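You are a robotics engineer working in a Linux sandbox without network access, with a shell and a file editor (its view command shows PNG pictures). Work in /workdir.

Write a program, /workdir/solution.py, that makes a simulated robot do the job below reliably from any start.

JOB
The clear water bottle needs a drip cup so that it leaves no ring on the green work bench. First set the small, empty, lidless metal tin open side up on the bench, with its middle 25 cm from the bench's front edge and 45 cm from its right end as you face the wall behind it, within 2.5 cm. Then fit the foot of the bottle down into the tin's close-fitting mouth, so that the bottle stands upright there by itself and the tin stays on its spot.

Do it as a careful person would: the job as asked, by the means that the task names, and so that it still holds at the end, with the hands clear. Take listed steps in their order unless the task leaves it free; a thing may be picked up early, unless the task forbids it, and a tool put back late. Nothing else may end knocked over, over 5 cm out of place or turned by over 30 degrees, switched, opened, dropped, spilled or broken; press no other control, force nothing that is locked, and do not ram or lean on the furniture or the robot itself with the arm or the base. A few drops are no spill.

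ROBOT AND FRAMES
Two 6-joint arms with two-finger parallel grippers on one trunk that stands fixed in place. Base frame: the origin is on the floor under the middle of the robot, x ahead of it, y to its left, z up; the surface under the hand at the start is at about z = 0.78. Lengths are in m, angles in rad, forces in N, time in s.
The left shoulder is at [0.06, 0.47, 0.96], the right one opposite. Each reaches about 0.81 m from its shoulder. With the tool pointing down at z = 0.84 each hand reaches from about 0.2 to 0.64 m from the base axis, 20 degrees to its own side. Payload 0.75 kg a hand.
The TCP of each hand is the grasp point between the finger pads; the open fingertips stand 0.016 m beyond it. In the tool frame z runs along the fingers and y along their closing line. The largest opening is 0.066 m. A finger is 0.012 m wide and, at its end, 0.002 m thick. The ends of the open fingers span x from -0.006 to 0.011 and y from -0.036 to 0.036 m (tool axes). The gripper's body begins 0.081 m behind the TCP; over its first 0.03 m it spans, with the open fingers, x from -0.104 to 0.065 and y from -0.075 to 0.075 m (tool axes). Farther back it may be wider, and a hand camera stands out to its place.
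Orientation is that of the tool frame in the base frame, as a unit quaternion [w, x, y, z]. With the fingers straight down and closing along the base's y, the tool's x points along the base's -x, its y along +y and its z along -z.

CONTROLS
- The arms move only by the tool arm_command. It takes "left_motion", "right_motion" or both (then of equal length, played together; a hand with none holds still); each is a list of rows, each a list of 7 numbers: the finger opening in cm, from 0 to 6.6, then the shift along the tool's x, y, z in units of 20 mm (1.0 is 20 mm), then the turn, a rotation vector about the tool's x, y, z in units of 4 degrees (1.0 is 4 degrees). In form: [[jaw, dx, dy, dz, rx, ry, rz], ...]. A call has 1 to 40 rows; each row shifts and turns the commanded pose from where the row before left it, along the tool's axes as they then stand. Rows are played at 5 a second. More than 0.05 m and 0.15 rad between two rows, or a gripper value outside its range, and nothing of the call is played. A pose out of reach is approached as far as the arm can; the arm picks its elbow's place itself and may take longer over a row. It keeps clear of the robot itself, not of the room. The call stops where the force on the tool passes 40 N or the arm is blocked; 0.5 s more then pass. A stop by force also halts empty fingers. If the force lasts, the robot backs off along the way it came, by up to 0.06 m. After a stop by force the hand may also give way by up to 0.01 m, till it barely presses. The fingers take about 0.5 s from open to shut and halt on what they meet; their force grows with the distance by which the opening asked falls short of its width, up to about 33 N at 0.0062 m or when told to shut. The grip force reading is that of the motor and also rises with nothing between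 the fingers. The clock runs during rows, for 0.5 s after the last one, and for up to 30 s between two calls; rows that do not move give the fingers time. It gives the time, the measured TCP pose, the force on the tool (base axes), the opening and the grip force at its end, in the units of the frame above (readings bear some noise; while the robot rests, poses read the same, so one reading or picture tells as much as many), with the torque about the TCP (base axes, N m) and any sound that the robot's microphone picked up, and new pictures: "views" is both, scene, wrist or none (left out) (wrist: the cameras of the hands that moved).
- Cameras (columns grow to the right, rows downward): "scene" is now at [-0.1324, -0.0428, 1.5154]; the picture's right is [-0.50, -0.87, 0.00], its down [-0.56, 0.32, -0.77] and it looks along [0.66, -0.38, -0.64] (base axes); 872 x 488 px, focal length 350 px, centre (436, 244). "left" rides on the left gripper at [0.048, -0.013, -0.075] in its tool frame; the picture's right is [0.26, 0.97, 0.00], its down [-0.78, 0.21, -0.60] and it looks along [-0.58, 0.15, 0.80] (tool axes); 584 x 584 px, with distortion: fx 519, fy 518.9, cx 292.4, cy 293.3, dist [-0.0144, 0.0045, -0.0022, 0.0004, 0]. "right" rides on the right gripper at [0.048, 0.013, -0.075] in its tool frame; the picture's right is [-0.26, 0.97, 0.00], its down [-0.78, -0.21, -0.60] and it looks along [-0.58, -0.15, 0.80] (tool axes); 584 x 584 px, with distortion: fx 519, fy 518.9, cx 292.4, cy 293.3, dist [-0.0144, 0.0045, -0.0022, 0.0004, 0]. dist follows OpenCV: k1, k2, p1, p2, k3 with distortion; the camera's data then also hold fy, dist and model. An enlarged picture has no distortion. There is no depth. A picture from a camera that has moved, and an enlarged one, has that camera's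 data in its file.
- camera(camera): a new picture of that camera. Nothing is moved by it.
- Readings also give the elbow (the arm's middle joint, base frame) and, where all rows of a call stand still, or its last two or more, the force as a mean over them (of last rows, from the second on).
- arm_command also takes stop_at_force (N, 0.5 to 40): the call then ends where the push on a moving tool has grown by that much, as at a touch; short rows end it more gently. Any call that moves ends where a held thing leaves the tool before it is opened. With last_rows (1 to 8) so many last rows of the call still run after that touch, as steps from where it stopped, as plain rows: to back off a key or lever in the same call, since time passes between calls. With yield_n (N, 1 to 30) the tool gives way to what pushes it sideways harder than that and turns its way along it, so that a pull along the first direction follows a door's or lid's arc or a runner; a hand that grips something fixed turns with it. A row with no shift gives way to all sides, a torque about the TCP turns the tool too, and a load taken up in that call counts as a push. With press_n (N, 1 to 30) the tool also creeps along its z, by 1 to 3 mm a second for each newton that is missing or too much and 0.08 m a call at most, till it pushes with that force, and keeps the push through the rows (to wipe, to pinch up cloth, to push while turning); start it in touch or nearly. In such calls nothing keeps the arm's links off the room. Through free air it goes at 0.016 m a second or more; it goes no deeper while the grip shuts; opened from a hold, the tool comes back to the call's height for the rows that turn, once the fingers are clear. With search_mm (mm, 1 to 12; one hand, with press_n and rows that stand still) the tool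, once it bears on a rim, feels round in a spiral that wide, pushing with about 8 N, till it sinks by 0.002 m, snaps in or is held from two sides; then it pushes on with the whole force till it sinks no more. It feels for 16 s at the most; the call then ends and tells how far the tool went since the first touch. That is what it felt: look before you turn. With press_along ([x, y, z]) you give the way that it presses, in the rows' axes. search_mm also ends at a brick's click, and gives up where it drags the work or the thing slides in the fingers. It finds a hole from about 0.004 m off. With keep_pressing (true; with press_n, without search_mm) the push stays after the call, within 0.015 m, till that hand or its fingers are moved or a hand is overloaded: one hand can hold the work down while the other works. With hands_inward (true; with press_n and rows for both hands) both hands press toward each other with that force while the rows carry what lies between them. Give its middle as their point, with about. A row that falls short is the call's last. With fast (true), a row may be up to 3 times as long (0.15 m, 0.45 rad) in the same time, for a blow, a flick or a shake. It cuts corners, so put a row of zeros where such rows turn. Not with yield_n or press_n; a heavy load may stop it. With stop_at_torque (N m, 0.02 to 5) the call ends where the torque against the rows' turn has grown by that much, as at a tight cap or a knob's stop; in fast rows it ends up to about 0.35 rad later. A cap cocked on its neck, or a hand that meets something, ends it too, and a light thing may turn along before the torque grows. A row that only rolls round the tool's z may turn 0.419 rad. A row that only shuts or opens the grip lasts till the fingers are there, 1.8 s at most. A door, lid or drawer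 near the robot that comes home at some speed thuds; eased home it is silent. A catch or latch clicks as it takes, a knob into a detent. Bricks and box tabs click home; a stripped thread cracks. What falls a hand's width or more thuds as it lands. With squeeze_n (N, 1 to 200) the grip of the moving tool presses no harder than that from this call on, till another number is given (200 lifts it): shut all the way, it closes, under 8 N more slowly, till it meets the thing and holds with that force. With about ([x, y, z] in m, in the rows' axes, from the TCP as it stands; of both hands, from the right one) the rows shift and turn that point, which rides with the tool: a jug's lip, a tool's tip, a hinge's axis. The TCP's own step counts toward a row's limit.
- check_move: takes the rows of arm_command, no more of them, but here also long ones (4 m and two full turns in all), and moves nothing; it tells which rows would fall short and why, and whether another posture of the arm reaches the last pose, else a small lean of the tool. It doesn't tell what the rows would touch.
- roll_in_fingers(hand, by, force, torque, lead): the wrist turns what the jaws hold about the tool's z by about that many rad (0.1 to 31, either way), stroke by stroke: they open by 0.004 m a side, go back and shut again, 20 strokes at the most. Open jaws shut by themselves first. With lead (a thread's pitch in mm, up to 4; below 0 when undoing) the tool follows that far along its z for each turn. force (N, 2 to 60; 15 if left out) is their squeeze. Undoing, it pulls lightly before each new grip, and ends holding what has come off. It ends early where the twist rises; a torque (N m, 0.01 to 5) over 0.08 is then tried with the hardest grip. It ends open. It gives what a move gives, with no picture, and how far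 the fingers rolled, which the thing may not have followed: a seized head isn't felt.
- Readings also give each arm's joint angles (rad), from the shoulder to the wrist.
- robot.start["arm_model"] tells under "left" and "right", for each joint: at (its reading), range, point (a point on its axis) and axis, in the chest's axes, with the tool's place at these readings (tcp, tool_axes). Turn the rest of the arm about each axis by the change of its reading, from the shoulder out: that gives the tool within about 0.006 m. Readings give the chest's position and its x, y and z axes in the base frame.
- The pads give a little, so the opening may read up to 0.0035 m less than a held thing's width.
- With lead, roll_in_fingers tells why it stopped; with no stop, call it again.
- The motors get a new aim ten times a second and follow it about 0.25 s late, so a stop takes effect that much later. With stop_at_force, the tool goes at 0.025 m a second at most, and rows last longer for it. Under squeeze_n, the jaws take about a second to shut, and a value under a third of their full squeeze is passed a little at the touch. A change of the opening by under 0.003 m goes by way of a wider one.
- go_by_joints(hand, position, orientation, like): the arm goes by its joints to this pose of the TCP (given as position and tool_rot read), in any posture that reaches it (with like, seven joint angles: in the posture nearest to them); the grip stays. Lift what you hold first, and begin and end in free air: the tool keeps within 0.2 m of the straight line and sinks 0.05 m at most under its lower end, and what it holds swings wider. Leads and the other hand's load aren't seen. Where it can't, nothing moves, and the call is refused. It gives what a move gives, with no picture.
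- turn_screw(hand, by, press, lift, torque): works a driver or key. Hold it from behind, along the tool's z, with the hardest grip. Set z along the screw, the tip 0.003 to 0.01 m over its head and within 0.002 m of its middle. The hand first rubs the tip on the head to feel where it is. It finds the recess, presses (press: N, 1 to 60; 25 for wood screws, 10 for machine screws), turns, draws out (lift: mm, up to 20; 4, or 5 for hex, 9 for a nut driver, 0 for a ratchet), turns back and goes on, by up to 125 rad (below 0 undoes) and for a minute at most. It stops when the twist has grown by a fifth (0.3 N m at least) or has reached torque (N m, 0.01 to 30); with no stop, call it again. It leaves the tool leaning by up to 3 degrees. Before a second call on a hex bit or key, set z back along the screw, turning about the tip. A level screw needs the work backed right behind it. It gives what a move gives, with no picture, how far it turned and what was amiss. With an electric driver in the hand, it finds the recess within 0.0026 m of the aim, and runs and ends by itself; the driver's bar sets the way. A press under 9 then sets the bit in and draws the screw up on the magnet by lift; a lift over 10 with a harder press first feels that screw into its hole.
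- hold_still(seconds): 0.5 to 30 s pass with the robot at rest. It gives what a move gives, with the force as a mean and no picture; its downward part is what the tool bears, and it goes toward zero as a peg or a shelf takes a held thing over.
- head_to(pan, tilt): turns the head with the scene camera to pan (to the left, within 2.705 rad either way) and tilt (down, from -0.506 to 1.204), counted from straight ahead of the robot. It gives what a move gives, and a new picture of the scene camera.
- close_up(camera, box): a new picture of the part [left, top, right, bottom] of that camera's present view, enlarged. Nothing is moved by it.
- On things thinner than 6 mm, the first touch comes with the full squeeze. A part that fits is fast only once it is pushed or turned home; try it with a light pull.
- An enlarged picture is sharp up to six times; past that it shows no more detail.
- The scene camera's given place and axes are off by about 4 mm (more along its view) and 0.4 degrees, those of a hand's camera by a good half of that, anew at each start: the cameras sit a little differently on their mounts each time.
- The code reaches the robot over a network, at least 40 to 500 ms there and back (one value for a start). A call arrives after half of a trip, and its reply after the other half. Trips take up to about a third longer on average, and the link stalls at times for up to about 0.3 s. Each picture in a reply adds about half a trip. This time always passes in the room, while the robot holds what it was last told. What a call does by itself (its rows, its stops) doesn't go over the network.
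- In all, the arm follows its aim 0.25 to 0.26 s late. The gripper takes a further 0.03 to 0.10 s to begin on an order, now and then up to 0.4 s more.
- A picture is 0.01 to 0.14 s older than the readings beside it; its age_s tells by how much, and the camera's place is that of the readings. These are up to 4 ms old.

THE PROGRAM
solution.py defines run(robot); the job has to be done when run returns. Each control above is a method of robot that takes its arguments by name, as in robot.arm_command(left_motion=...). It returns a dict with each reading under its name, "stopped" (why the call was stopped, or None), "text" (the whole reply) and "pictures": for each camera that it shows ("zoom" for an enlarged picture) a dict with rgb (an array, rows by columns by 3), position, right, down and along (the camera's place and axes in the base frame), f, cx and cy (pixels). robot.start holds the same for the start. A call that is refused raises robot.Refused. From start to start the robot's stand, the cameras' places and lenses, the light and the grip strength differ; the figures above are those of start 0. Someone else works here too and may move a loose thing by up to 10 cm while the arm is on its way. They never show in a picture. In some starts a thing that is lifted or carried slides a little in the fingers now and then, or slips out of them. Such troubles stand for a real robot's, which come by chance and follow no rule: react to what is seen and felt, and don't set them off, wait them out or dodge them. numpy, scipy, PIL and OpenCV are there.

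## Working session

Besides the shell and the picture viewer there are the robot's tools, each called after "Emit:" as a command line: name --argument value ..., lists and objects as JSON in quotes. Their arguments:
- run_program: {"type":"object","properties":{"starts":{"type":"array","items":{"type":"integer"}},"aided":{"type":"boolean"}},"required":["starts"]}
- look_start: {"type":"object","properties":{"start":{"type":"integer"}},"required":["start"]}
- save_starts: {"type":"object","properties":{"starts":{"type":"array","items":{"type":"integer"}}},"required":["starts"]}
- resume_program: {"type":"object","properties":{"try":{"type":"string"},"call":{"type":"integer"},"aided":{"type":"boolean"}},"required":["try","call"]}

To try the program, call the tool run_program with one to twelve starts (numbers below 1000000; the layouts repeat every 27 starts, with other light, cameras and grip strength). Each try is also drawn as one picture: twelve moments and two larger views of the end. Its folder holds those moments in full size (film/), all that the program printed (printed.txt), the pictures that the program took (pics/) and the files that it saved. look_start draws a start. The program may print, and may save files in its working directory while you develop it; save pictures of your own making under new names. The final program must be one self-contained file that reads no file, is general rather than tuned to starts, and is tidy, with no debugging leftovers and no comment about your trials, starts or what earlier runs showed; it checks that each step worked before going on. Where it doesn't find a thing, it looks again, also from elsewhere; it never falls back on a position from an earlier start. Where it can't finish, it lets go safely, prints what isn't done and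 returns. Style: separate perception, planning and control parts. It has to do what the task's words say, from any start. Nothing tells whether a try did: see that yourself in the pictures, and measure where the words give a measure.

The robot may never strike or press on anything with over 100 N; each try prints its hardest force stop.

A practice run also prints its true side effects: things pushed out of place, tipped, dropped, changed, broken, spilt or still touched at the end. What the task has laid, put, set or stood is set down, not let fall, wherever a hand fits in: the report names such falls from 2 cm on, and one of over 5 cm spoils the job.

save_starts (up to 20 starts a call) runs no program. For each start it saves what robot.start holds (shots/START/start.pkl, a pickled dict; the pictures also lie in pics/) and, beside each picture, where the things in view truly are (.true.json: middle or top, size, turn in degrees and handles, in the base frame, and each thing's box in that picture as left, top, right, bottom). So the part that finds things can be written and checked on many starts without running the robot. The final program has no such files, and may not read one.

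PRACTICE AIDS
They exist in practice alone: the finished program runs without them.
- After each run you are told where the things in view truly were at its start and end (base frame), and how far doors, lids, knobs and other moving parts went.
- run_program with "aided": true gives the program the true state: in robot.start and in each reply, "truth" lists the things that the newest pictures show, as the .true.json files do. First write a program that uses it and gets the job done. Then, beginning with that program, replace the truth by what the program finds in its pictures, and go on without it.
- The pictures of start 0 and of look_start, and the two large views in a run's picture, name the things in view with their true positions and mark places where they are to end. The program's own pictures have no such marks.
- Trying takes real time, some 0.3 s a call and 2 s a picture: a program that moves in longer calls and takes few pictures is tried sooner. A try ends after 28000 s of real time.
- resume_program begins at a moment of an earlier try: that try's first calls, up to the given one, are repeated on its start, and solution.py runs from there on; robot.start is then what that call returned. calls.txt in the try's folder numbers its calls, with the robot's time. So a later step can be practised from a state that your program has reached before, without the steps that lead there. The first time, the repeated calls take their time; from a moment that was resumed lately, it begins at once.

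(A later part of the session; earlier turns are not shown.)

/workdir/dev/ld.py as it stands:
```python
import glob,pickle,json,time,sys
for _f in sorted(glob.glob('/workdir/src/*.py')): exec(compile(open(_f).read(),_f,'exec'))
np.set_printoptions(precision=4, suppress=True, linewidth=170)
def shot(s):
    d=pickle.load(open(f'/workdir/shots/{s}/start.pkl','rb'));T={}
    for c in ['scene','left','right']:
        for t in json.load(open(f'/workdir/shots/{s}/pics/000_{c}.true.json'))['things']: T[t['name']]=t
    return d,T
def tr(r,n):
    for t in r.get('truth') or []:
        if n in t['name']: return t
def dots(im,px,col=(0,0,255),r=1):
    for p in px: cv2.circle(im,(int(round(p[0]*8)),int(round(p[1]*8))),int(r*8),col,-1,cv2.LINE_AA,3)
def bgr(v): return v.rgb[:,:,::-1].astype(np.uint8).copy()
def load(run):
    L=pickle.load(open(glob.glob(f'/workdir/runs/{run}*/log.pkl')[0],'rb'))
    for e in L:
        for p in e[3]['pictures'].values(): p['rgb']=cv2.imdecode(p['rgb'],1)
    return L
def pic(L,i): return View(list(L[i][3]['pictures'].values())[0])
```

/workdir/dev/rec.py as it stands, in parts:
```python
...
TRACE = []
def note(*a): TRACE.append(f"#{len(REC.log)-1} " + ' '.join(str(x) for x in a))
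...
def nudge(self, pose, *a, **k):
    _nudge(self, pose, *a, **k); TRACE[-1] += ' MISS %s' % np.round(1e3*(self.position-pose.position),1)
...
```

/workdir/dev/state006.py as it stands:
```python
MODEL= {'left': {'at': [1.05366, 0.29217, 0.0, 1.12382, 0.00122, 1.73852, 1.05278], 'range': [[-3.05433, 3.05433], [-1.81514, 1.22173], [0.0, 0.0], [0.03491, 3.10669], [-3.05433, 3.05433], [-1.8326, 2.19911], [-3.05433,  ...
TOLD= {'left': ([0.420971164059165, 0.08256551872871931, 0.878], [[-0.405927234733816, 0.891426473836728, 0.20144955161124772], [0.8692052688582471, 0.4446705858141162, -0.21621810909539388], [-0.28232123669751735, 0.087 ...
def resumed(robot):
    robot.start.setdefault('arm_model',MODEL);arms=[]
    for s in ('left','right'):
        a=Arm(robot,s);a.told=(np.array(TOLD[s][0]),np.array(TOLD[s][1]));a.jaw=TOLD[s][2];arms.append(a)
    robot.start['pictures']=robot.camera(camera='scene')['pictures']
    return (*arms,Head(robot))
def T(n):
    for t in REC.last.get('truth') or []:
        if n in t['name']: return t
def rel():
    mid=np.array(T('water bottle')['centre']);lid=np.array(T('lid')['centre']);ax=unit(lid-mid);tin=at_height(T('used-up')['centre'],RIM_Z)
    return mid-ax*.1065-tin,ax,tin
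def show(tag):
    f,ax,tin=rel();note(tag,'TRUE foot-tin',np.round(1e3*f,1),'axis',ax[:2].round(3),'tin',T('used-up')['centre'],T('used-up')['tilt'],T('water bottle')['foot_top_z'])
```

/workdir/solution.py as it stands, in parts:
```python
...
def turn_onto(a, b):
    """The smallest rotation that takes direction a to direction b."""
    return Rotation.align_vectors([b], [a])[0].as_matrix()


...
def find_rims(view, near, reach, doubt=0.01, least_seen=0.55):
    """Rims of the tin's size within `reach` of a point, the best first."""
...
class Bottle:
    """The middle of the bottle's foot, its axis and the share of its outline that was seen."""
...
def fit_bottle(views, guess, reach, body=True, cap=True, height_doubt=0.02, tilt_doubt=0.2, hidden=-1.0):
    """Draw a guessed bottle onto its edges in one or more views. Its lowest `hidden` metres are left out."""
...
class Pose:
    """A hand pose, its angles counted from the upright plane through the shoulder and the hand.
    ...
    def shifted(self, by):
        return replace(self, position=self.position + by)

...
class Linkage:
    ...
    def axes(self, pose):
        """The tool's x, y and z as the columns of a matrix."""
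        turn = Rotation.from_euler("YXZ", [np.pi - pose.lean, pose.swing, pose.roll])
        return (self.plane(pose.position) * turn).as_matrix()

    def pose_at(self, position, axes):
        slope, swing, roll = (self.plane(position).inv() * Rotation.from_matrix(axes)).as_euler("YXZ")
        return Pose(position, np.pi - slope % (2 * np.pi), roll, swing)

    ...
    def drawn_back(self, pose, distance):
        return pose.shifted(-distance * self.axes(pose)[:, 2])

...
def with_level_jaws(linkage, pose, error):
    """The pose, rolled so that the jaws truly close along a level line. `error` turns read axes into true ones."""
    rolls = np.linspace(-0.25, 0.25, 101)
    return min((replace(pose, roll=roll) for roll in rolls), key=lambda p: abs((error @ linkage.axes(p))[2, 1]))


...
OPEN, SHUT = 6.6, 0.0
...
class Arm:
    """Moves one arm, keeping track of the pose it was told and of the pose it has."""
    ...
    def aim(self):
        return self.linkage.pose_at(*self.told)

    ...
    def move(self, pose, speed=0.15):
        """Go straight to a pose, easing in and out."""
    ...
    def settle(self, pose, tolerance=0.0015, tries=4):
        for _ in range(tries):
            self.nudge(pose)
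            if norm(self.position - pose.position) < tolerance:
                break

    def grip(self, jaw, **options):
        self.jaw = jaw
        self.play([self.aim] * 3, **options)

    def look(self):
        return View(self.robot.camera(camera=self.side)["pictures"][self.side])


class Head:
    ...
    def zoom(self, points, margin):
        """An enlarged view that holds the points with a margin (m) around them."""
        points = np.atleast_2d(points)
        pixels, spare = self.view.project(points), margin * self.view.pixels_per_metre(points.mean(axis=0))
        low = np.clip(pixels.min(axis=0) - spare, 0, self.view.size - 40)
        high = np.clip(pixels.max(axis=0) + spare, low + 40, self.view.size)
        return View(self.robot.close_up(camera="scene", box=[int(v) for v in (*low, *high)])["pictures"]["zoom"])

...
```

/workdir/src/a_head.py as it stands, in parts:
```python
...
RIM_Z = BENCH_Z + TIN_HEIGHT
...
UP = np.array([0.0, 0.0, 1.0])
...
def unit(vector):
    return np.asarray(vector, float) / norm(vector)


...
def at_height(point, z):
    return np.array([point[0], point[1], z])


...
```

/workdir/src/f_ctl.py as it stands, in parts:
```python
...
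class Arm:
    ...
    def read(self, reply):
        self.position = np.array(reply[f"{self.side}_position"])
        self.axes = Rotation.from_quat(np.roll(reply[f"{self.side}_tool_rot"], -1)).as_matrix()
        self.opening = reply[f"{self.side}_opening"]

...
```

```bash
cd /workdir; cat > /tmp/a.py <<'E'
exec(open('/workdir/dev/ld.py').read())
L=load('023')
for i in (7,8,22,23):
    v=pic(L,i);print(i,L[i][0],v.size,v.focal)
    for t in L[i][3]['truth']:
        if t['name'][:4] in('used','wate','lid'):
            print(t)
import re
tr_=open(glob.glob('/workdir/runs/023*/trace.txt')[0]).read().split('\n')
rows=[];d=None
for l in tr_:
    if '===' in l:
        if rows: print(d,np.mean(rows,0),np.std(rows,0)/np.sqrt(len(rows)))
        rows=[];d=np.array([float(x) for x in re.search(r'\[(.*)\]',l).group(1).split()])
    m=re.search(r'vis \[([^\]]*)\]',l)
    if m:
        i=int(l.split()[0][1:]);r=L[i][3];g=np.array([float(x) for x in m.group(1).split()])
        mid=np.array(tr(r,'water bottle')['centre']);lid=np.array(tr(r,'lid')['centre']);ax=unit(lid-mid);tin=at_height(tr(r,'used-up')['centre'],RIM_Z)
        f=mid-ax*.1025-tin;B=np.array([d,np.cross(UP,d)]);rows.append(g-1e3*B@f)
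print(d,np.mean(rows,0),np.std(rows,0)/np.sqrt(len(rows)))
E
python3 /tmp/a.py; dev/tr 013 | cut -c1-220 | tail -22;  dev/tr 019 | cut -c1-220 | tail -12
```

```text
7 close_up [872 488] 2055.1
{'name': 'used-up polish tin', 'centre': [0.469, -0.077, 0.789], 'size': [0.071, 0.071, 0.018], 'yaw': -102.0, 'tilt': 0, 'foot_top_z': [0.78, 0.798]}
{'name': 'water bottle', 'centre': [0.469, -0.077, 0.931], 'size': [0.064, 0.064, 0.213], 'yaw': -74.0, 'tilt': 1, 'foot_top_z': [0.824, 1.038]}
{'name': 'lid', 'centre': [0.468, -0.077, 1.034], 'size': [0.032, 0.032, 0.013], 'yaw': -75.0, 'tilt': 1, 'foot_top_z': [1.028, 1.041]}
8 camera [584 584] 519.0
{'name': 'used-up polish tin', 'centre': [0.469, -0.077, 0.789], 'size': [0.071, 0.071, 0.018], 'yaw': -102.0, 'tilt': 0, 'foot_top_z': [0.78, 0.798]}
{'name': 'water bottle', 'centre': [0.469, -0.077, 0.931], 'size': [0.064, 0.064, 0.213], 'yaw': -74.0, 'tilt': 1, 'foot_top_z': [0.824, 1.038]}
{'name': 'lid', 'centre': [0.468, -0.077, 1.034], 'size': [0.032, 0.032, 0.013], 'yaw': -75.0, 'tilt': 1, 'foot_top_z': [1.028, 1.041]}
22 close_up [872 488] 2055.1
{'name': 'used-up polish tin', 'centre': [0.47, -0.078, 0.789], 'size': [0.071, 0.071, 0.018], 'yaw': -101.0, 'tilt': 0, 'foot_top_z': [0.78, 0.798]}
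{'name': 'water bottle', 'centre': [0.483, -0.091, 0.901], 'size': [0.064, 0.064, 0.213], 'yaw': -102.0, 'tilt': 11, 'foot_top_z': [0.788, 1.014]}
{'name': 'lid', 'centre': [0.497, -0.105, 1.003], 'size': [0.032, 0.032, 0.013], 'yaw': -102.0, 'tilt': 11, 'foot_top_z': [0.993, 1.013]}
23 camera [584 584] 519.0
{'name': 'used-up polish tin', 'centre': [0.47, -0.078, 0.789], 'size': [0.071, 0.071, 0.018], 'yaw': -101.0, 'tilt': 0, 'foot_top_z': [0.78, 0.798]}
{'name': 'water bottle', 'centre': [0.483, -0.091, 0.901], 'size': [0.064, 0.064, 0.213], 'yaw': -102.0, 'tilt': 11, 'foot_top_z': [0.788, 1.014]}
{'name': 'lid', 'centre': [0.497, -0.105, 1.003], 'size': [0.032, 0.032, 0.013], 'yaw': -102.0, 'tilt': 11, 'foot_top_z': [0.992, 1.013]}
[ 0.693 -0.721 -0.   ] [0.8415 0.5837] [0.1658 0.1461]
[-0.693  0.721  0.   ] [-0.1777 -0.255 ] [0.2043 0.119 ]
[0.721 0.693 0.   ] [ 0.2717 -0.356 ] [0.2404 0.2393]
#2 begin TRUE foot-tin [-1. -1. 1.5] axis [-0.019 0.01 ] tin [0.469, -0.077, 0.789] 0 [0.799, 1.014]
#7 hover 0 true [1. -2. 1.5] tilt [0. 0.] tin [0.469 -0.077] 0 yaw -102.0 -103.0 z 0.906 0.0274
#8 free true [0. 1. -3.5] tilt [0. -0.6] tin [0.469 -0.077] 0 yaw -101.0 -102.0 z 0.901 0.0445
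#14 hover 0 true [-1. 0. -1.5] tilt [0. 0.] tin [0.469 -0.078] 0 yaw -102.0 -102.0 z 0.903 0.0283
#15 free true [-1.3 0.1 -4.9] tilt [6.1 -1.1] tin [0.467 -0.078] 0 yaw -102.0 -102.0 z 0.899 0.0454
#21 hover -2 true [-2.6 1.1 -6.8] tilt [12.7 -1.1] tin [0.468 -0.079] 0 yaw -95.0 -95.0 z 0.895 0.0
#22 free true [-2.6 1.1 -6.8] tilt [12.7 -1.1] tin [0.468 -0.079] 0 yaw -95.0 -95.0 z 0.895 0.0448
#30 hover 2 true [-2.6 1.1 -6.8] tilt [12.7 -1.1] tin [0.468 -0.079] 0 yaw -95.0 -95.0 z 0.895 0.0
#31 free true [-2.6 1.1 -6.8] tilt [12.7 -1.1] tin [0.468 -0.079] 0 yaw -95.0 -95.0 z 0.895 0.0451
#35 133.4 r N [0.0377 -0.0539 1.1932] dq [1 0 0 0 0 -1] lead [-15 -86 -23 117 -232 -33] open 0.0 26.4 F [1.1, 4.0, -7.1] right hand out of reach, approached as far as the arm can: row 1 (row 1: joint 4, 5 at its end (1 i
#2 begin TRUE foot-tin [-1. -1. 1.5] axis [-0.019 0.01 ] tin [0.469, -0.077, 0.789] 0 [0.799, 1.014]
#3 78.7 l run/move [0.4057 0.0102 0.8548] dq [-99 23 174 -618 2 -286] lead [-4 9 7 -8 -3 -2] open 0.0658 0.1 F [1.4, -2.7, 5.1] 
#5 Rim(centre=([0.4667, -0.0797, 0.7968]), axis=([-0.0236, -0.0193, 0.9995]), seen=(0.8888))
#6 Rim(centre=([0.4596, -0.0781, 0.7948]), axis=([0.0003, -0. , 1. ]), seen=(0.6666))
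#10 h -1 true [0.6 3.5 4.5] vis [0.86 3.65] tilt [0. 0.] [-0.3 0.4] tin [0. 0.] 0 yaw -102.0 -79.0 0.0277 [0.54 0.56 0.71]
#13 h -1 true [-0.8 2.2 1.5] vis [-0.92 0.74] tilt [0.4 -1.2] [0.1 -0.1] tin [0. 0.] 0 yaw -102.0 -78.0 0.0274 [0.6 0.56 0.73]
#16 h -1 true [-1.4 0. -0.5] vis [-0.7 0.69] tilt [0.8 -0.8] [0.2 -0.5] tin [0. 0.] 0 yaw -102.0 -79.0 0.0274 [0.61 0.6 0.74]
#19 h -1 true [0.7 -0.7 -1.5] vis [-0.39 -0.43] tilt [0. 0.] [0.1 0.3] tin [0. 0.] 0 yaw -102.0 -78.0 0.0274 [0.58 0.56 0.72]
#22 FREE true [58.4 -1.4 14. ] vis [67.24 0.09] tilt [57. -5.9] [57.1 -4. ] tin [-28. 5.] 1 yaw -90.0 -52.0 0.0356 [0.37 0.56 0.54]
```

View /workdir/start0/pics/000_scene.png

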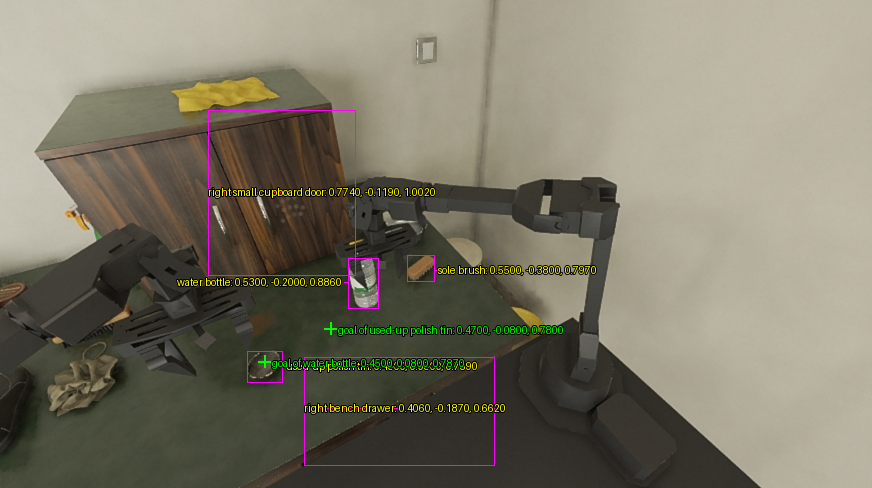

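```bash
cd /workdir; ls start0 start0/pics runs/023_start0 runs/023_start0/film my | head -120; cat runs/013_start0/calls.txt | tail -45 | cut -c1-200
```

```text
my:
a.png
b.png
m0.png
m1.png
m2.png

runs/023_start0:
calls.txt
film
film.png
log.pkl
pics
printed.txt
solution.py
trace.txt

runs/023_start0/film:
00_76s.png
01_76s.png
02_87s.png
03_94s.png
04_104s.png
05_112s.png
06_127s.png
07_135s.png
08_153s.png
09_162s.png
10_181s.png
11_190s.png

start0:
pics

start0/pics:
000_left.json
000_left.png
000_right.json
000_right.png
000_scene.json
000_scene.png
71 71.3 s camera
72 72.8 s arm_command
73 72.8 s close_up
74 72.9 s camera
75 74.5 s arm_command
76 74.6 s close_up
77 74.7 s camera
78 76.1 s arm_command
79 76.2 s close_up
80 76.3 s camera
81 76.3 s camera
82 76.4 s close_up
83 77.7 s arm_command
84 80.9 s arm_command
85 82.1 s arm_command
86 83.2 s arm_command
87 84.4 s arm_command
88 86.6 s arm_command
89 88.0 s arm_command
90 89.8 s arm_command
91 91.1 s arm_command
92 92.3 s arm_command
93 93.7 s arm_command
94 95.2 s arm_command
95 97.0 s arm_command
96 98.4 s arm_command
97 101.0 s arm_command
98 103.1 s arm_command
99 106.3 s arm_command
100 112.2 s arm_command
101 116.2 s arm_command
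102 117.6 s arm_command
103 117.6 s camera
104 117.7 s close_up
105 119.1 s arm_command
106 121.3 s arm_command
107 123.5 s arm_command
108 125.4 s arm_command
109 127.6 s arm_command
110 129.6 s arm_command
111 131.1 s arm_command
112 131.2 s camera
113 131.3 s close_up
114 132.7 s arm_command
115 133.4 s arm_command
```

```bash
cd /workdir; cat > dev/calls.py <<'E'
exec(open('/workdir/dev/ld.py').read())
L=load(sys.argv[1])
for i,(n,w,kw,r) in enumerate(L):
    b,l,t=tr(r,'water bottle'),tr(r,'lid'),tr(r,'used-up')
    if n!='arm_command' and len(sys.argv)<3: continue
    print(i,n,w.split('/',3)[-1][-28:],r.get('right_position'),r.get('right_opening'),r.get('right_contact_force'),'|',b and (b['centre'],b['tilt'],b['yaw'],b['foot_top_z']),l and l['centre'],t and (t['centre'],t['tilt'],t['yaw'],t['foot_top_z']),(r.get('stopped') or '')[:60],[x for x in r['text'].split('\n') if 'sound' in x or 'heard' in x])
E
python3 dev/calls.py 013; python3 dev/calls.py 020
```

```text
3 arm_command play/play [0.4724, -0.0809, 1.0035] 0.0277 [-12.9, -11.1, -7.4] | ([0.471, -0.075, 0.913], 0, -75.0, [0.807, 1.02]) [0.47, -0.076, 1.017] ([0.469, -0.077, 0.789], 0, -102.0, [0.78, 0.798])  []
4 arm_command play/play [0.4698, -0.081, 1.0058] 0.0277 [-8.8, -14.5, -5.8] | ([0.463, -0.071, 0.914], 2, -100.0, [0.806, 1.022]) [0.466, -0.073, 1.018] ([0.469, -0.077, 0.789], 0, -102.0, [0.78, 0.798])  []
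5 arm_command play/play [0.4738, -0.0846, 1.0029] 0.0277 [-2.0, -3.9, 0.4] | ([0.469, -0.075, 0.911], 0, -102.0, [0.804, 1.018]) [0.469, -0.076, 1.015] ([0.469, -0.077, 0.789], 0, -102.0, [0.78, 0.798])  []
6 arm_command play/play [0.4729, -0.0862, 0.9998] 0.0277 [-0.5, -2.3, -1.3] | ([0.469, -0.078, 0.908], 0, -102.0, [0.801, 1.015]) [0.468, -0.077, 1.011] ([0.469, -0.077, 0.789], 0, -102.0, [0.78, 0.798])  []
7 arm_command play/play [0.4751, -0.0877, 0.9976] 0.0274 [0.1, 3.2, 0.6] | ([0.47, -0.079, 0.906], 0, -103.0, [0.799, 1.013]) [0.47, -0.079, 1.009] ([0.469, -0.077, 0.789], 0, -102.0, [0.78, 0.798])  []
8 arm_command play/play [0.475, -0.0878, 0.9973] 0.0445 [-1.6, -3.0, 0.0] | ([0.469, -0.077, 0.901], 1, -102.0, [0.794, 1.008]) [0.469, -0.078, 1.004] ([0.469, -0.077, 0.789], 0, -101.0, [0.78, 0.798])  []
9 arm_command play/play [0.4751, -0.0877, 0.9975] 0.0283 [-1.7, -2.5, 0.4] | ([0.469, -0.078, 0.901], 1, -102.0, [0.794, 1.008]) [0.47, -0.079, 1.005] ([0.469, -0.077, 0.789], 0, -101.0, [0.78, 0.798])  []
10 arm_command play/play [0.4754, -0.0863, 1.0085] 0.0283 [2.1, 0.6, -13.0] | ([0.471, -0.078, 0.912], 0, -101.0, [0.806, 1.019]) [0.47, -0.078, 1.016] ([0.469, -0.078, 0.789], 0, -102.0, [0.78, 0.798])  []
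11 arm_command play/play [0.4736, -0.0861, 1.0092] 0.0283 [-10.3, -15.4, -6.9] | ([0.469, -0.078, 0.913], 0, -102.0, [0.806, 1.019]) [0.469, -0.078, 1.016] ([0.469, -0.078, 0.789], 0, -102.0, [0.78, 0.798])  []
12 arm_command play/play [0.4737, -0.0865, 1.0082] 0.0283 [-0.6, 0.8, 0.4] | ([0.469, -0.078, 0.912], 0, -103.0, [0.805, 1.018]) [0.469, -0.078, 1.015] ([0.469, -0.078, 0.789], 0, -102.0, [0.78, 0.798])  []
13 arm_command play/play [0.4742, -0.0864, 1.0057] 0.0283 [11.4, 17.4, -4.3] | ([0.469, -0.078, 0.91], 0, -102.0, [0.803, 1.016]) [0.469, -0.078, 1.013] ([0.469, -0.078, 0.789], 0, -102.0, [0.78, 0.798])  []
14 arm_command play/play [0.4738, -0.0868, 0.9992] 0.0283 [-0.3, 1.9, 1.5] | ([0.468, -0.078, 0.903], 0, -102.0, [0.796, 1.009]) [0.468, -0.078, 1.006] ([0.469, -0.078, 0.789], 0, -102.0, [0.78, 0.798])  []
15 arm_command play/play [0.4739, -0.0869, 0.9991] 0.0454 [-1.6, -3.7, -1.7] | ([0.477, -0.08, 0.899], 6, -102.0, [0.789, 1.008]) [0.488, -0.082, 1.002] ([0.467, -0.078, 0.789], 0, -102.0, [0.78, 0.798])  []
16 arm_command play/play [0.4742, -0.0871, 0.9993] 0.0 [0.8, 0.0, -0.9] | ([0.489, -0.08, 0.895], 13, -95.0, [0.784, 1.006]) [0.512, -0.082, 0.996] ([0.468, -0.079, 0.789], 0, -95.0, [0.78, 0.798])  []
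17 arm_command play/play [0.43, -0.0829, 1.0335] 0.0 [10.1, 12.5, -1.2] | ([0.489, -0.08, 0.895], 13, -95.0, [0.784, 1.006]) [0.512, -0.082, 0.996] ([0.468, -0.079, 0.789], 0, -95.0, [0.78, 0.798])  []
18 arm_command play/play [0.3883, -0.0813, 1.0547] 0.0 [7.3, 13.0, -2.3] | ([0.489, -0.08, 0.895], 13, -95.0, [0.784, 1.006]) [0.512, -0.082, 0.996] ([0.468, -0.079, 0.789], 0, -95.0, [0.78, 0.798])  []
19 arm_command play/play [0.3452, -0.0798, 1.0773] 0.0 [0.7, -2.5, 4.7] | ([0.489, -0.08, 0.895], 13, -95.0, [0.784, 1.006]) [0.512, -0.082, 0.996] ([0.468, -0.079, 0.789], 0, -95.0, [0.78, 0.798])  []
20 arm_command play/play [0.3014, -0.0772, 1.0931] 0.0 [1.4, -1.0, 4.7] | ([0.489, -0.08, 0.895], 13, -95.0, [0.784, 1.006]) [0.512, -0.082, 0.996] ([0.468, -0.079, 0.789], 0, -95.0, [0.78, 0.798])  []
21 arm_command play/play [0.2582, -0.0732, 1.1055] 0.0 [1.1, -3.2, 4.1] | ([0.489, -0.08, 0.895], 13, -95.0, [0.784, 1.006]) [0.512, -0.082, 0.996] ([0.468, -0.079, 0.789], 0, -95.0, [0.78, 0.798])  []
22 arm_command play/play [0.2579, -0.0728, 1.1057] 0.0448 [0.0, 3.2, 3.4] | ([0.489, -0.08, 0.895], 13, -95.0, [0.784, 1.006]) [0.512, -0.082, 0.996] ([0.468, -0.079, 0.789], 0, -95.0, [0.78, 0.798])  []
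25 arm_command play/play [0.2577, -0.0727, 1.1056] 0.0 [1.8, -5.6, 4.1] | ([0.489, -0.08, 0.895], 13, -95.0, [0.784, 1.006]) [0.512, -0.082, 0.996] ([0.468, -0.079, 0.789], 0, -95.0, [0.78, 0.798])  []
26 arm_command play/play [0.2131, -0.0689, 1.1278] 0.0 [0.6, -0.9, 5.4] | ([0.489, -0.08, 0.895], 13, -95.0, [0.784, 1.006]) [0.512, -0.082, 0.996] ([0.468, -0.079, 0.789], 0, -95.0, [0.78, 0.798])  []
27 arm_command play/play [0.1709, -0.0649, 1.1469] 0.0 [1.3, -4.6, 4.6] | ([0.489, -0.08, 0.895], 13, -95.0, [0.784, 1.006]) [0.512, -0.082, 0.996] ([0.468, -0.079, 0.789], 0, -95.0, [0.78, 0.798])  []
28 arm_command play/play [0.1274, -0.0622, 1.1668] 0.0 [0.8, 1.4, 4.8] | ([0.489, -0.08, 0.895], 13, -95.0, [0.784, 1.006]) [0.512, -0.082, 0.996] ([0.468, -0.079, 0.789], 0, -95.0, [0.78, 0.798])  []
29 arm_command play/play [0.0822, -0.0549, 1.1797] 0.0 [1.3, 1.3, -5.4] | ([0.489, -0.08, 0.895], 13, -95.0, [0.784, 1.006]) [0.512, -0.082, 0.996] ([0.468, -0.079, 0.789], 0, -95.0, [0.78, 0.798])  []
30 arm_command play/play [0.0386, -0.0534, 1.1919] 0.0 [1.3, 3.4, -9.1] | ([0.489, -0.08, 0.895], 13, -95.0, [0.784, 1.006]) [0.512, -0.082, 0.996] ([0.468, -0.079, 0.789], 0, -95.0, [0.78, 0.798])  []
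31 arm_command play/play [0.0377, -0.0538, 1.1929] 0.0451 [-0.2, 5.5, -7.2] | ([0.489, -0.08, 0.895], 13, -95.0, [0.784, 1.006]) [0.512, -0.082, 0.996] ([0.468, -0.079, 0.789], 0, -95.0, [0.78, 0.798])  []
34 arm_command play/play [0.0379, -0.0538, 1.1931] 0.0 [0.0, 4.7, -7.4] | ([0.489, -0.08, 0.895], 13, -95.0, [0.784, 1.006]) [0.512, -0.082, 0.996] ([0.468, -0.079, 0.789], 0, -95.0, [0.78, 0.798])  []
35 arm_command play/play [0.0377, -0.0539, 1.1932] 0.0 [1.1, 4.0, -7.1] | ([0.489, -0.08, 0.895], 13, -95.0, [0.784, 1.006]) [0.512, -0.082, 0.996] ([0.468, -0.079, 0.789], 0, -95.0, [0.78, 0.798])  []
3 arm_command play/play [0.4667, -0.0819, 0.9956] 0.0277 [-1.0, -1.9, 1.5] | ([0.466, -0.077, 0.905], 1, -75.0, [0.798, 1.013]) [0.464, -0.076, 1.009] ([0.469, -0.077, 0.789], 0, -102.0, [0.78, 0.798])  []
4 arm_command play/play [0.4712, -0.0817, 1.0211] 0.0277 [0.4, 1.7, -13.9] | ([0.469, -0.076, 0.931], 0, -75.0, [0.824, 1.038]) [0.469, -0.077, 1.034] ([0.469, -0.077, 0.789], 0, -102.0, [0.78, 0.798])  []
7 arm_command play/play [0.4723, -0.0849, 1.0019] 0.0277 [1.4, 1.1, 2.7] | ([0.47, -0.08, 0.912], 0, -75.0, [0.805, 1.018]) [0.47, -0.08, 1.015] ([0.469, -0.077, 0.789], 0, -102.0, [0.78, 0.798])  []
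8 arm_command play/play [0.4688, -0.0804, 1.0039] 0.0277 [-10.0, -12.2, -6.9] | ([0.464, -0.074, 0.914], 1, -79.0, [0.806, 1.021]) [0.466, -0.074, 1.017] ([0.469, -0.077, 0.789], 0, -102.0, [0.78, 0.798])  []
11 arm_command play/play [0.4744, -0.0833, 1.0033] 0.0277 [-9.3, -7.3, -3.3] | ([0.47, -0.077, 0.913], 1, -79.0, [0.806, 1.02]) [0.471, -0.077, 1.017] ([0.469, -0.077, 0.789], 0, -102.0, [0.78, 0.798])  []
14 arm_command play/play [0.474, -0.083, 1.0035] 0.0274 [12.4, 10.7, -5.2] | ([0.47, -0.077, 0.913], 1, -79.0, [0.807, 1.02]) [0.471, -0.077, 1.017] ([0.469, -0.077, 0.789], 0, -102.0, [0.78, 0.798])  []
17 arm_command play/play [0.474, -0.0835, 1.0032] 0.0316 [-1.7, -2.9, -0.8] | ([0.471, -0.075, 0.901], 4, -79.0, [0.792, 1.01]) [0.477, -0.072, 1.004] ([0.467, -0.077, 0.789], 0, -100.0, [0.78, 0.799])  []
20 arm_command play/play [0.484, -0.0758, 1.0015] 0.0316 [-10.1, -8.1, 0.4] | ([0.476, -0.07, 0.899], 7, -77.0, [0.788, 1.01]) [0.488, -0.064, 1.002] ([0.467, -0.076, 0.789], 0, -100.0, [0.78, 0.798])  []
21 arm_command play/play [0.4843, -0.0759, 1.0014] 0.0305 [-8.6, -6.3, 0.6] | ([0.477, -0.07, 0.899], 7, -77.0, [0.788, 1.01]) [0.488, -0.064, 1.002] ([0.467, -0.076, 0.789], 0, -100.0, [0.78, 0.798])  []
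24 arm_command play/play [0.4639, -0.0887, 1.0153] 0.0305 [13.8, 12.3, -4.7] | ([0.464, -0.075, 0.913], 1, -77.0, [0.806, 1.02]) [0.466, -0.075, 1.017] ([0.464, -0.075, 0.802], 3, -101.0, [0.79, 0.814])  []
25 arm_command play/play [0.4631, -0.0865, 1.0226] 0.0305 [3.8, -1.1, -12.9] | ([0.463, -0.072, 0.92], 1, -78.0, [0.813, 1.028]) [0.465, -0.073, 1.024] ([0.462, -0.071, 0.809], 3, -103.0, [0.797, 0.821])  []
```

```bash
cd /workdir; cat > dev/x7.py <<'E'

def run(robot):
    L,R,H=resumed(robot);H.zoom(np.array([.47,-.08,.9]),.15);show('begin')
    tin=rel()[2];r0=R.aim
    R.move(R.aim.shifted(.06*UP),.06);R.move(R.aim.shifted(np.array([0,-.17,0])),.08)
    lean=.5;over=Pose(tin,lean)
    L.move(L.linkage.drawn_back(over,.06))
    rim=find_rims(L.look(),tin,.05,.1,.6)[0];err=turn_onto(rim.axis,UP);mouth=L.position+err@(rim.centre-L.position);note(rim,mouth)
    p=with_level_jaws(L.linkage,Pose(mouth,lean),err);A=err@L.linkage.axes(p)
    p=p.shifted(-A@[0.008,0,.016])
    L.jaw=3.6;L.settle(p.shifted(.012*UP),.002)
    for depth in (.003,.005,.008,.011):
        L.settle(p.shifted(-depth*UP),.001)
        o=[]
        for jaw in (5.0,5.4,5.8,6.2,6.6):
            L.grip(jaw);TRACE.pop();o.append((L.opening,REC.last['left_grasp_force']))
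        L.look();note('depth',depth,p.position[2]-L.position[2],o,T('used-up'))
        L.grip(4.0)
    L.move(L.aim.shifted(.08*UP),.08)
    L.jaw=OPEN
    R.move(R.aim.shifted(.10*UP),.06)
    R.move(R.aim.shifted(np.array([0,.10,0])),.06)
    H.zoom(np.array([.47,-.15,1.0]),.2)
    f,ax,t=rel();foot=f+t
    g=Pose(foot+.03*UP,1.57)
    L.move(L.linkage.drawn_back(g,.16));L.settle(L.linkage.drawn_back(g,.08),.003)
    b=fit_bottle([L.look()],Bottle(foot,ax),.025,cap=False);note(b,foot,ax)
    H.zoom(np.array([.47,-.15,1.0]),.2)
E
cat src/*.py dev/state006.py dev/x7.py dev/rec.py > solution.py; python3 -c "import solution"
```

```text
(no output)
```

Emit:
resume_program --try "runs/006_start0" --call 80 --aided true

```text
start 0: the program ran to its end; ended at 223 s after 58 calls; force stops 0; side effects: bottle is still touched; bottle/cap is still touched; picture: runs/024_start0/film.png
truly, at the start (base frame, m): used-up polish tin middle [0.45, 0.08, 0.789], turned -90.0 degrees; green work bench top [0.49, 0.32, 0.78], turned -90.0 degrees; water bottle middle [0.53, -0.2, 0.886], turned -90.0 degrees; lid middle [0.53, -0.2, 0.99], turned -90.0 degrees; sole brush middle [0.55, -0.38, 0.797], turned -70.0 degrees; right bench drawer middle [0.406, -0.187, 0.662], slid to 0.0 (shut 0.0, open 0.33); right small cupboard door middle [0.774, -0.119, 1.002], turned to 0.0 degrees (shut 0.0, open 112.0)
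truly, at the end (base frame, m): used-up polish tin middle [0.468, -0.079, 0.789], turned -100.0 degrees; water bottle middle [0.463, -0.151, 1.062], turned -80.0 degrees; lid middle [0.462, -0.15, 1.165], turned -80.0 degrees; right bench drawer middle [0.406, -0.187, 0.662], slid to 0.0 (shut 0.0, open 0.33); right small cupboard door middle [0.774, -0.119, 1.002], turned to 0.0 degrees (shut 0.0, open 112.0); sole brush middle [0.55, -0.38, 0.797], turned -70.0 degrees; left small cupboard door middle [0.774, 0.159, 1.002], turned to 0.0 degrees (shut 0.0, open 112.0)
truly, parts that move: right bench drawer slides from 0 (shut) to 330 (open) mm: 0 at the start, 0 to 0 on the way, 0 at the end; right small cupboard door turns from 0 (shut) to 112 (open) degrees: 0 at the start, 0 to 0 on the way, 0 at the end; middle bench drawer slides from 0 (shut) to 330 (open) mm: 0 at the start, 0 to 0 on the way, 0 at the end; left small cupboard door turns from 0 (shut) to 112 (open) degrees: 0 at the start, 0 to 0 on the way, 0 at the end
```

```bash
cd /workdir; dev/tr 024 | cut -c1-320; ls runs/024*/pics
```

```text
#2 begin TRUE foot-tin [-1. -1. 1.5] axis [-0.019 0.01 ] tin [0.469, -0.077, 0.789] 0 [0.799, 1.014]
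#3 78.3 r run/move [0.4679 -0.0794 1.0272] dq [3 -11 -116 171 4 2] lead [-1 -44 -12 2 -3 -8] open 0.0277 33.6 F [1.3, 0.7, -13.9] 
#4 81.2 r run/move [0.4666 -0.2472 1.0426] dq [-268 -339 389 -69 -13 -2] lead [-2 -28 -2 -6 9 -6] open 0.0277 33.4 F [13.2, 9.8, -2.1] 
#5 83.1 l run/move [0.4505 -0.0513 0.8534] dq [-102 347 -521 -37 -3 -287] lead [-1 16 -21 4 1 -1] open 0.0658 0.1 F [-12.7, 17.8, 1.4] 
#6 Rim(centre=([0.4698, -0.0773, 0.7975]), axis=([-0.0188, -0.0186, 0.9997]), seen=(1.0)) [0.4688 -0.0784 0.7977]
#7 85.3 l N [0.468 -0.0789 0.8268] dq [-3 214 -330 119 3 54] lead [-2 5 -1 -9 0 3] open 0.0358 0.0 F [-17.0, 22.9, 1.8] MISS [-0.4 -1.1 -0.7]
#8 86.7 l N [0.4696 -0.0798 0.8155] dq [1 13 15 -40 0 3] lead [3 1 19 -15 -4 0] open 0.0358 0.1 F [4.0, -6.1, 4.7] MISS [1.2 -2. 3. ]
#9 87.8 l N [0.469 -0.0761 0.8087] dq [0 -2 23 -11 -9 -2] lead [3 -9 12 -9 3 -4] open 0.0358 0.1 F [8.7, -10.5, 2.1] MISS [0.6 1.7 -3.8]
#10 89.0 l N [0.4685 -0.0777 0.8114] dq [1 1 -10 7 9 -4] lead [2 -12 1 -8 1 -1] open 0.0358 0.1 F [-0.1, 0.6, -0.3] MISS [0.1 0.1 -1.1]
#11 90.2 l N [0.4663 -0.0758 0.8048] dq [-2 0 21 -11 -4 5] lead [-1 -14 -6 3 2 1] open 0.0358 0.0 F [13.6, -18.6, -1.1] MISS [-2.1 2. -7.7]
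#17 depth 0.003 0.0078 [(0.0462, 0.0), (0.0468, 0.2), (0.0473, 0.0), (0.0479, 0.0), (0.0487, 0.1)] {'name': 'used-up polish tin', 'centre': [0.464, -0.078, 0.791], 'size': [0.071, 0.071, 0.018], 'yaw': -99.0, 'tilt': 1, 'foot_top_z': [0.781, 0.801]}
#18 118.2 l run/grip [0.4651 -0.0769 0.808 ] dq [0 0 0 0 -3 0] lead [1 -9 -6 0 -1 3] open 0.0395 0.1 F [11.6, -16.2, -0.1] 
#19 119.3 l N [0.4687 -0.0801 0.8144] dq [1 3 -21 -1 -2 2] lead [4 4 -6 -4 2 2] open 0.0395 0.1 F [-13.7, 17.5, 2.3] MISS [0.3 -2.3 3.9]
#20 120.5 l N [0.4696 -0.0786 0.8135] dq [2 1 -1 4 0 0] lead [4 5 4 -4 1 -2] open 0.0395 0.1 F [-13.3, 18.9, 3.1] MISS [1.2 -0.8 3. ]
#21 121.7 l N [0.4695 -0.0781 0.8125] dq [0 -2 7 -5 0 0] lead [3 7 2 1 1 -3] open 0.0395 0.0 F [4.1, -6.0, 5.6] MISS [1.1 -0.3 2. ]
#22 122.8 l N [0.4692 -0.0782 0.8127] dq [-1 1 -3 4 -1 -5] lead [-1 7 -4 -3 2 1] open 0.0395 0.1 F [-18.3, 25.3, 1.5] MISS [0.8 -0.4 2.2]
#28 depth 0.005 0.0022 [(0.0496, 0.1), (0.0535, 0.1), (0.0571, 0.0), (0.0577, 0.1), (0.058, 0.1)] {'name': 'used-up polish tin', 'centre': [0.468, -0.079, 0.789], 'size': [0.071, 0.071, 0.018], 'yaw': -100.0, 'tilt': 0, 'foot_top_z': [0.78, 0.798]}
#29 140.1 l run/grip [0.4684 -0.08 0.8125] dq [0 -1 5 -3 3 -1] lead [1 1 7 -8 1 3] open 0.04 0.1 F [5.1, -6.3, 2.4] 
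#30 141.3 l N [0.468 -0.0796 0.8092] dq [0 1 10 -11 0 0] lead [6 0 7 -8 1 9] open 0.04 0.1 F [6.5, -11.0, 2.6] MISS [-0.4 -1.8 1.7]
#31 142.4 l N [0.4685 -0.0769 0.8059] dq [3 -1 11 -4 1 16] lead [4 1 0 2 0 -1] open 0.04 0.0 F [4.8, -9.1, 2.8] MISS [0.1 0.9 -1.6]
#32 143.6 l N [0.4681 -0.0774 0.807 ] dq [0 -1 -2 3 1 -12] lead [-2 2 -9 4 -1 0] open 0.04 0.0 F [-15.9, 22.1, 0.4] MISS [-0.3 0.4 -0.5]
#38 depth 0.008 0.0075 [(0.0479, 0.0), (0.0487, 0.0), (0.0493, 0.2), (0.0498, 0.1), (0.0504, 0.0)] {'name': 'used-up polish tin', 'centre': [0.467, -0.081, 0.79], 'size': [0.071, 0.071, 0.018], 'yaw': -101.0, 'tilt': 1, 'foot_top_z': [0.78, 0.8]}
#39 170.4 l run/grip [0.4677 -0.0787 0.8079] dq [0 1 -2 2 -2 0] lead [1 -3 6 -6 6 -2] open 0.0406 0.1 F [0.9, 0.2, 1.5] 
#40 171.5 l N [0.4684 -0.0796 0.807 ] dq [1 2 1 -9 3 -3] lead [6 -6 11 -13 4 2] open 0.0406 0.1 F [-3.5, 3.5, 1.3] MISS [0. -1.8 2.5]
#41 172.7 l N [0.4682 -0.0781 0.8038] dq [3 -2 15 -10 7 3] lead [5 -14 8 -7 -2 3] open 0.0403 0.0 F [14.9, -21.6, 0.9] MISS [-0.2 -0.3 -0.7]
#47 depth 0.011 0.0100 [(0.0434, 0.0), (0.0442, 0.1), (0.0445, 0.0), (0.0451, 0.1), (0.0456, 0.1)] {'name': 'used-up polish tin', 'centre': [0.47, -0.081, 0.79], 'size': [0.071, 0.071, 0.018], 'yaw': -100.0, 'tilt': 2, 'foot_top_z': [0.779, 0.801]}
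#48 205.5 l run/grip [0.4696 -0.0786 0.8065] dq [0 0 -5 12 5 -2] lead [3 -7 -2 7 -5 -8] open 0.0398 0.1 F [-14.1, 17.3, 0.0] 
#49 207.2 l run/move [0.4683 -0.0752 0.8644] dq [0 -36 -137 213 -6 -6] lead [3 -39 0 -4 1 -2] open 0.0398 0.0 F [-2.8, 2.7, -7.3] 
#50 209.8 r run/move [0.4682 -0.2487 1.1381] dq [-5 -37 -285 327 -1 -4] lead [2 -22 -20 2 10 -2] open 0.0272 32.8 F [0.7, 0.6, -12.3] 
#51 212.3 r run/move [0.4643 -0.1547 1.1509] dq [169 150 -200 23 8 1] lead [4 11 -27 3 2 -3] open 0.0272 33.2 F [-10.3, -9.8, -11.3] 
#53 216.4 l run/move [0.3771 -0.0208 0.9737] dq [-73 -598 1399 -1878 -10 -58] lead [1 -19 7 -8 7 0] open 0.0658 0.0 F [6.4, -8.6, -5.3] 
#54 219.4 l N [0.4187 -0.0855 1.0041] dq [3 141 -363 174 8 4] lead [4 15 -8 -7 6 -3] open 0.0658 0.2 F [-9.1, 12.5, 2.4] MISS [0. 1.3 20.5]
#55 220.7 l N [0.4182 -0.0881 0.9804] dq [-1 41 -3 -11 7 -3] lead [-3 6 -5 -2 -2 -2] open 0.0658 0.0 F [-8.1, 12.9, 4.7] MISS [-0.5 -1.3 -3.2]
#56 222.1 l N [0.4172 -0.0863 0.9822] dq [-1 -10 10 3 -3 -1] lead [-2 -28 1 3 -7 0] open 0.0658 0.0 F [8.1, -14.1, -8.8] MISS [-1.5 0.5 -1.4]
#57 Bottle(foot=([0.4696, -0.1622, 0.9695]), axis=([-0.0512, -0.0977, 0.9939]), seen=(0.2587)) [0.462 -0.154 0.9535] [0. 0.0096 1. ]
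094_left.json
094_left.png
095_scene.json
095_scene.png
096_zoom.json
096_zoom.png
101_left.json
101_left.png
117_left.json
117_left.png
130_left.json
130_left.png
143_left.json
143_left.png
155_left.json
155_left.png
161_zoom.json
161_zoom.png
167_left.json
167_left.png
168_zoom.json
168_zoom.png
```

```bash
cd /workdir; python3 - <<'E'
import cv2,numpy as np
ims=[cv2.imread(f'runs/024_start0/pics/{n}_left.png') for n in (101,130,143,155)]
cv2.imwrite('my/a.png',np.vstack([np.hstack(ims[:2]),np.hstack(ims[2:])]))
a=cv2.imread('runs/024_start0/pics/168_zoom.png');b=cv2.imread('runs/024_start0/pics/167_left.png')
cv2.imwrite('my/b.png',np.hstack([cv2.resize(a,None,fx=584/a.shape[0],fy=584/a.shape[0])[:584],b]))
E
```

```text
(no output)
```

View /workdir/my/a.png

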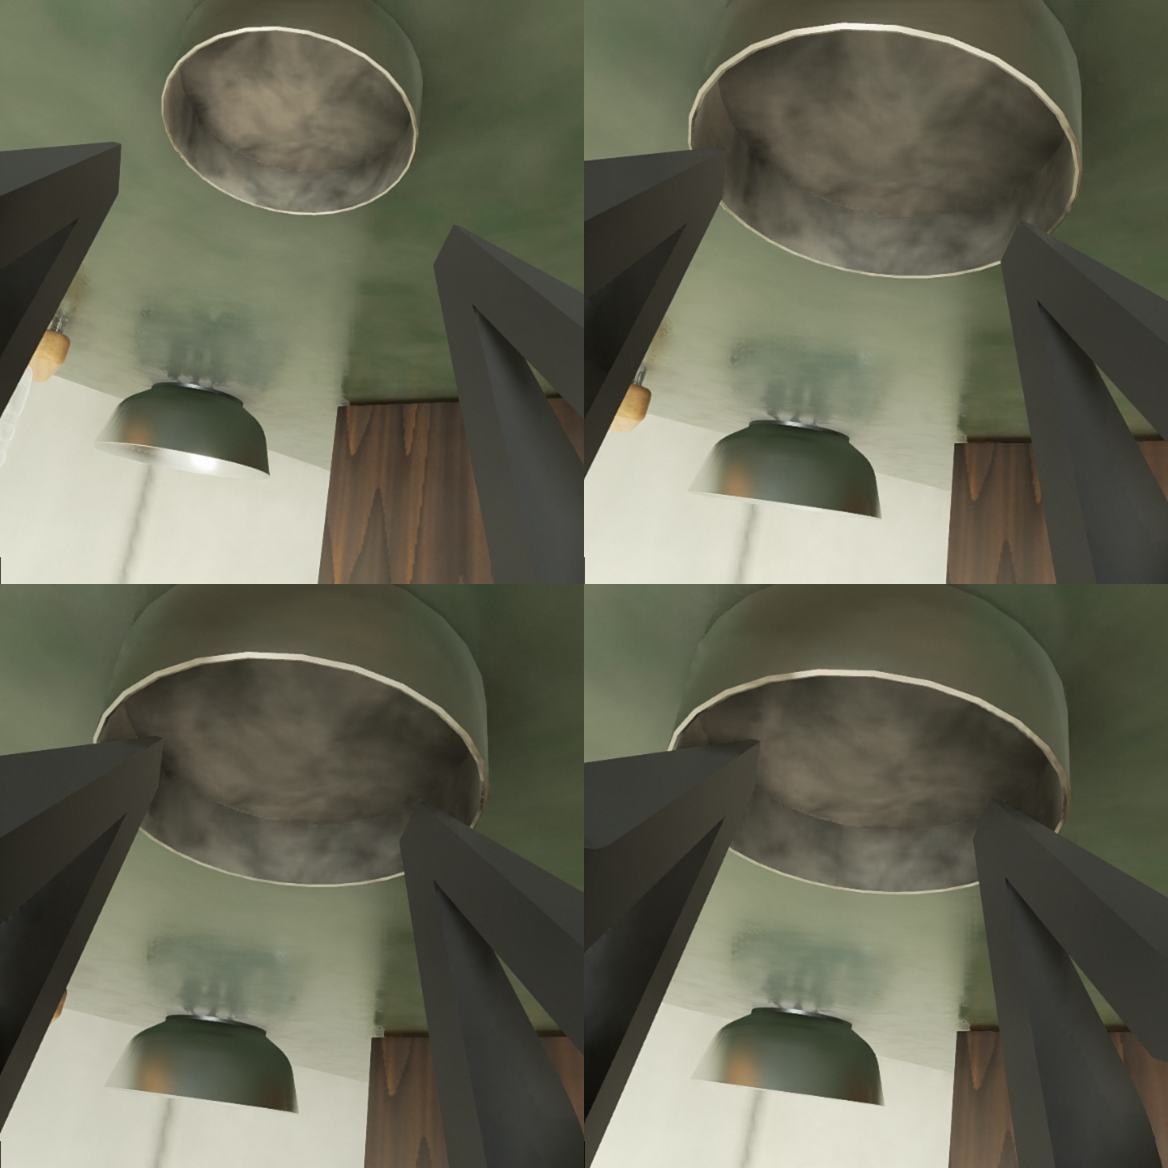

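View /workdir/my/b.png

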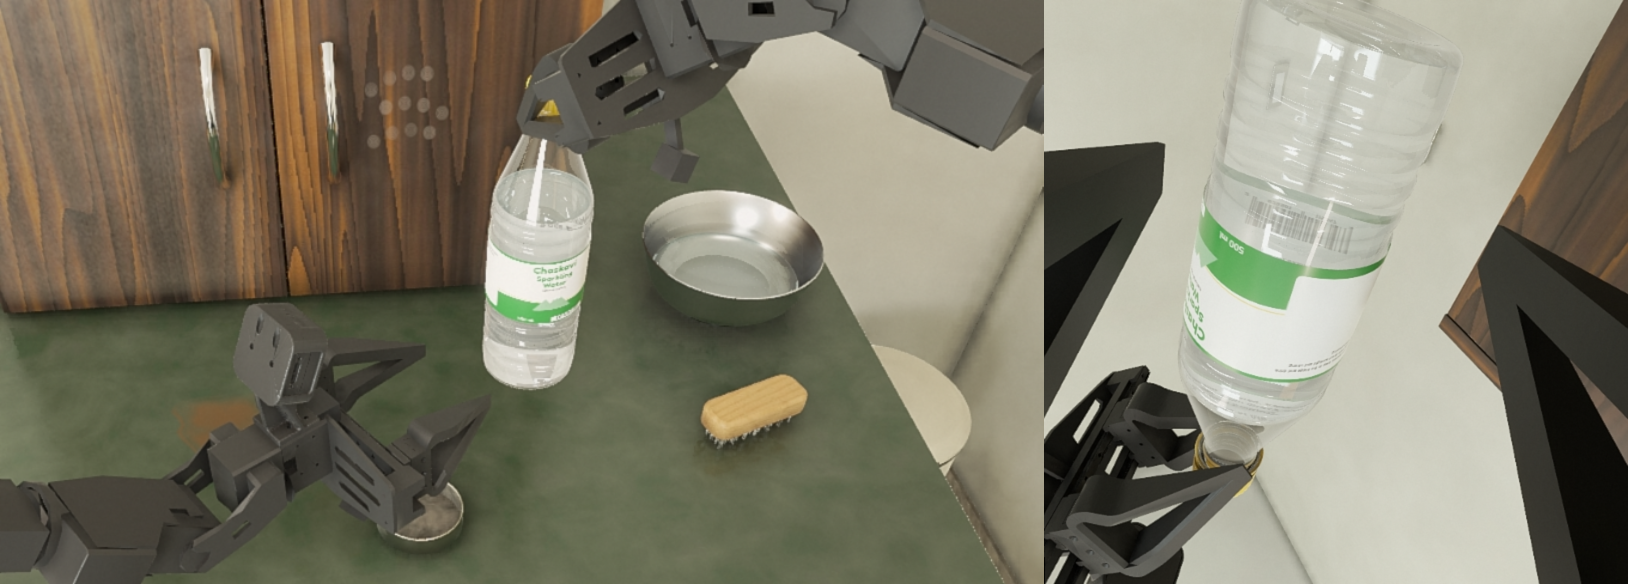

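```bash
cd /workdir; cat > dev/state2.py <<'E'
# usage: state2.py parent_state_file RUN n   (RUN was resumed from the parent's state; n = index in its log)
exec(open('/workdir/dev/ld.py').read())
src=open(sys.argv[1]).read();exec(src)
L=load(sys.argv[2]);n=int(sys.argv[3])
class F: start={**L[0][3],'arm_model':MODEL}
told={}
for s in ('left','right'):
    a=Arm(F,s);p,R,j=TOLD[s];p=np.array(p);R=np.array(R)
    for name,w,kw,r in L[1:n+1]:
        for row in kw.get(s+'_motion',[]):
            p=p+R@np.array(row[1:4])*.02;R=R@Rotation.from_rotvec(np.array(row[4:])*4,degrees=True).as_matrix();j=row[0]
        if s+'_motion' in kw and r['stopped']: a.read(r);p,R=a.position,a.axes
    told[s]=(p.tolist(),R.tolist(),j)
print('\n'.join('TOLD= %r'%told if l.startswith('TOLD=') else l for l in src.split('\n')))
E
python3 dev/state2.py dev/state006.py 024 58 > dev/state024.py; tail -2 runs/024*/calls.txt
cat > dev/x8.py <<'E'

def run(robot):
    L,R,H=resumed(robot);H.zoom(np.array([.47,-.15,1.0]),.2)
    def at(h,back=.013):
        f,ax,t=rel();return L.linkage.drawn_back(Pose(f+t+(h-.006)*ax,1.57),back)
    def pinch(tag):
        o=[]
        for sq in (6,200):
            L.grip(0,squeeze_n=sq);TRACE.pop();o.append((L.opening,REC.last['left_grasp_force']))
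        f,ax,t=rel();d=L.axes.T@(f+t+.01*ax-L.position)
        note(tag,o,'top edge h',round(1e3*(L.position[2]+.006-(f+t)[2]),1),'axis in hand',np.round(1e3*d,1)[1:],'yaw',T('water bottle')['yaw'],T('water bottle')['tilt'],'closing dir',round(np.degrees(np.arctan2(L.axes[1,1],L.axes[0,1])),1),R.opening)
        L.grip(OPEN);TRACE.pop()
    L.settle(at(.022,.05),.001);L.look();L.settle(at(.022,.03),.001);L.look();L.settle(at(.022),.001);L.look()
    A=R.axes;p=R.position
    for y in (0,4,8,12,-4,-8,-12,-16,-20,-24,-28,-32):
        R.nudge(R.linkage.pose_at(p,Rotation.from_euler('z',y,degrees=True).as_matrix()@A));TRACE.pop()
        L.nudge(at(.022));TRACE.pop()
        pinch(y)
    for h in (.016,.012,.009,.007,.005,.003,.001):
        L.nudge(at(h));TRACE.pop();pinch(h)
E
cat src/*.py dev/state024.py dev/x8.py dev/rec.py > solution.py; python3 -c "import solution"
```

```text
137 222.2 s camera
138 222.5 s close_up
```

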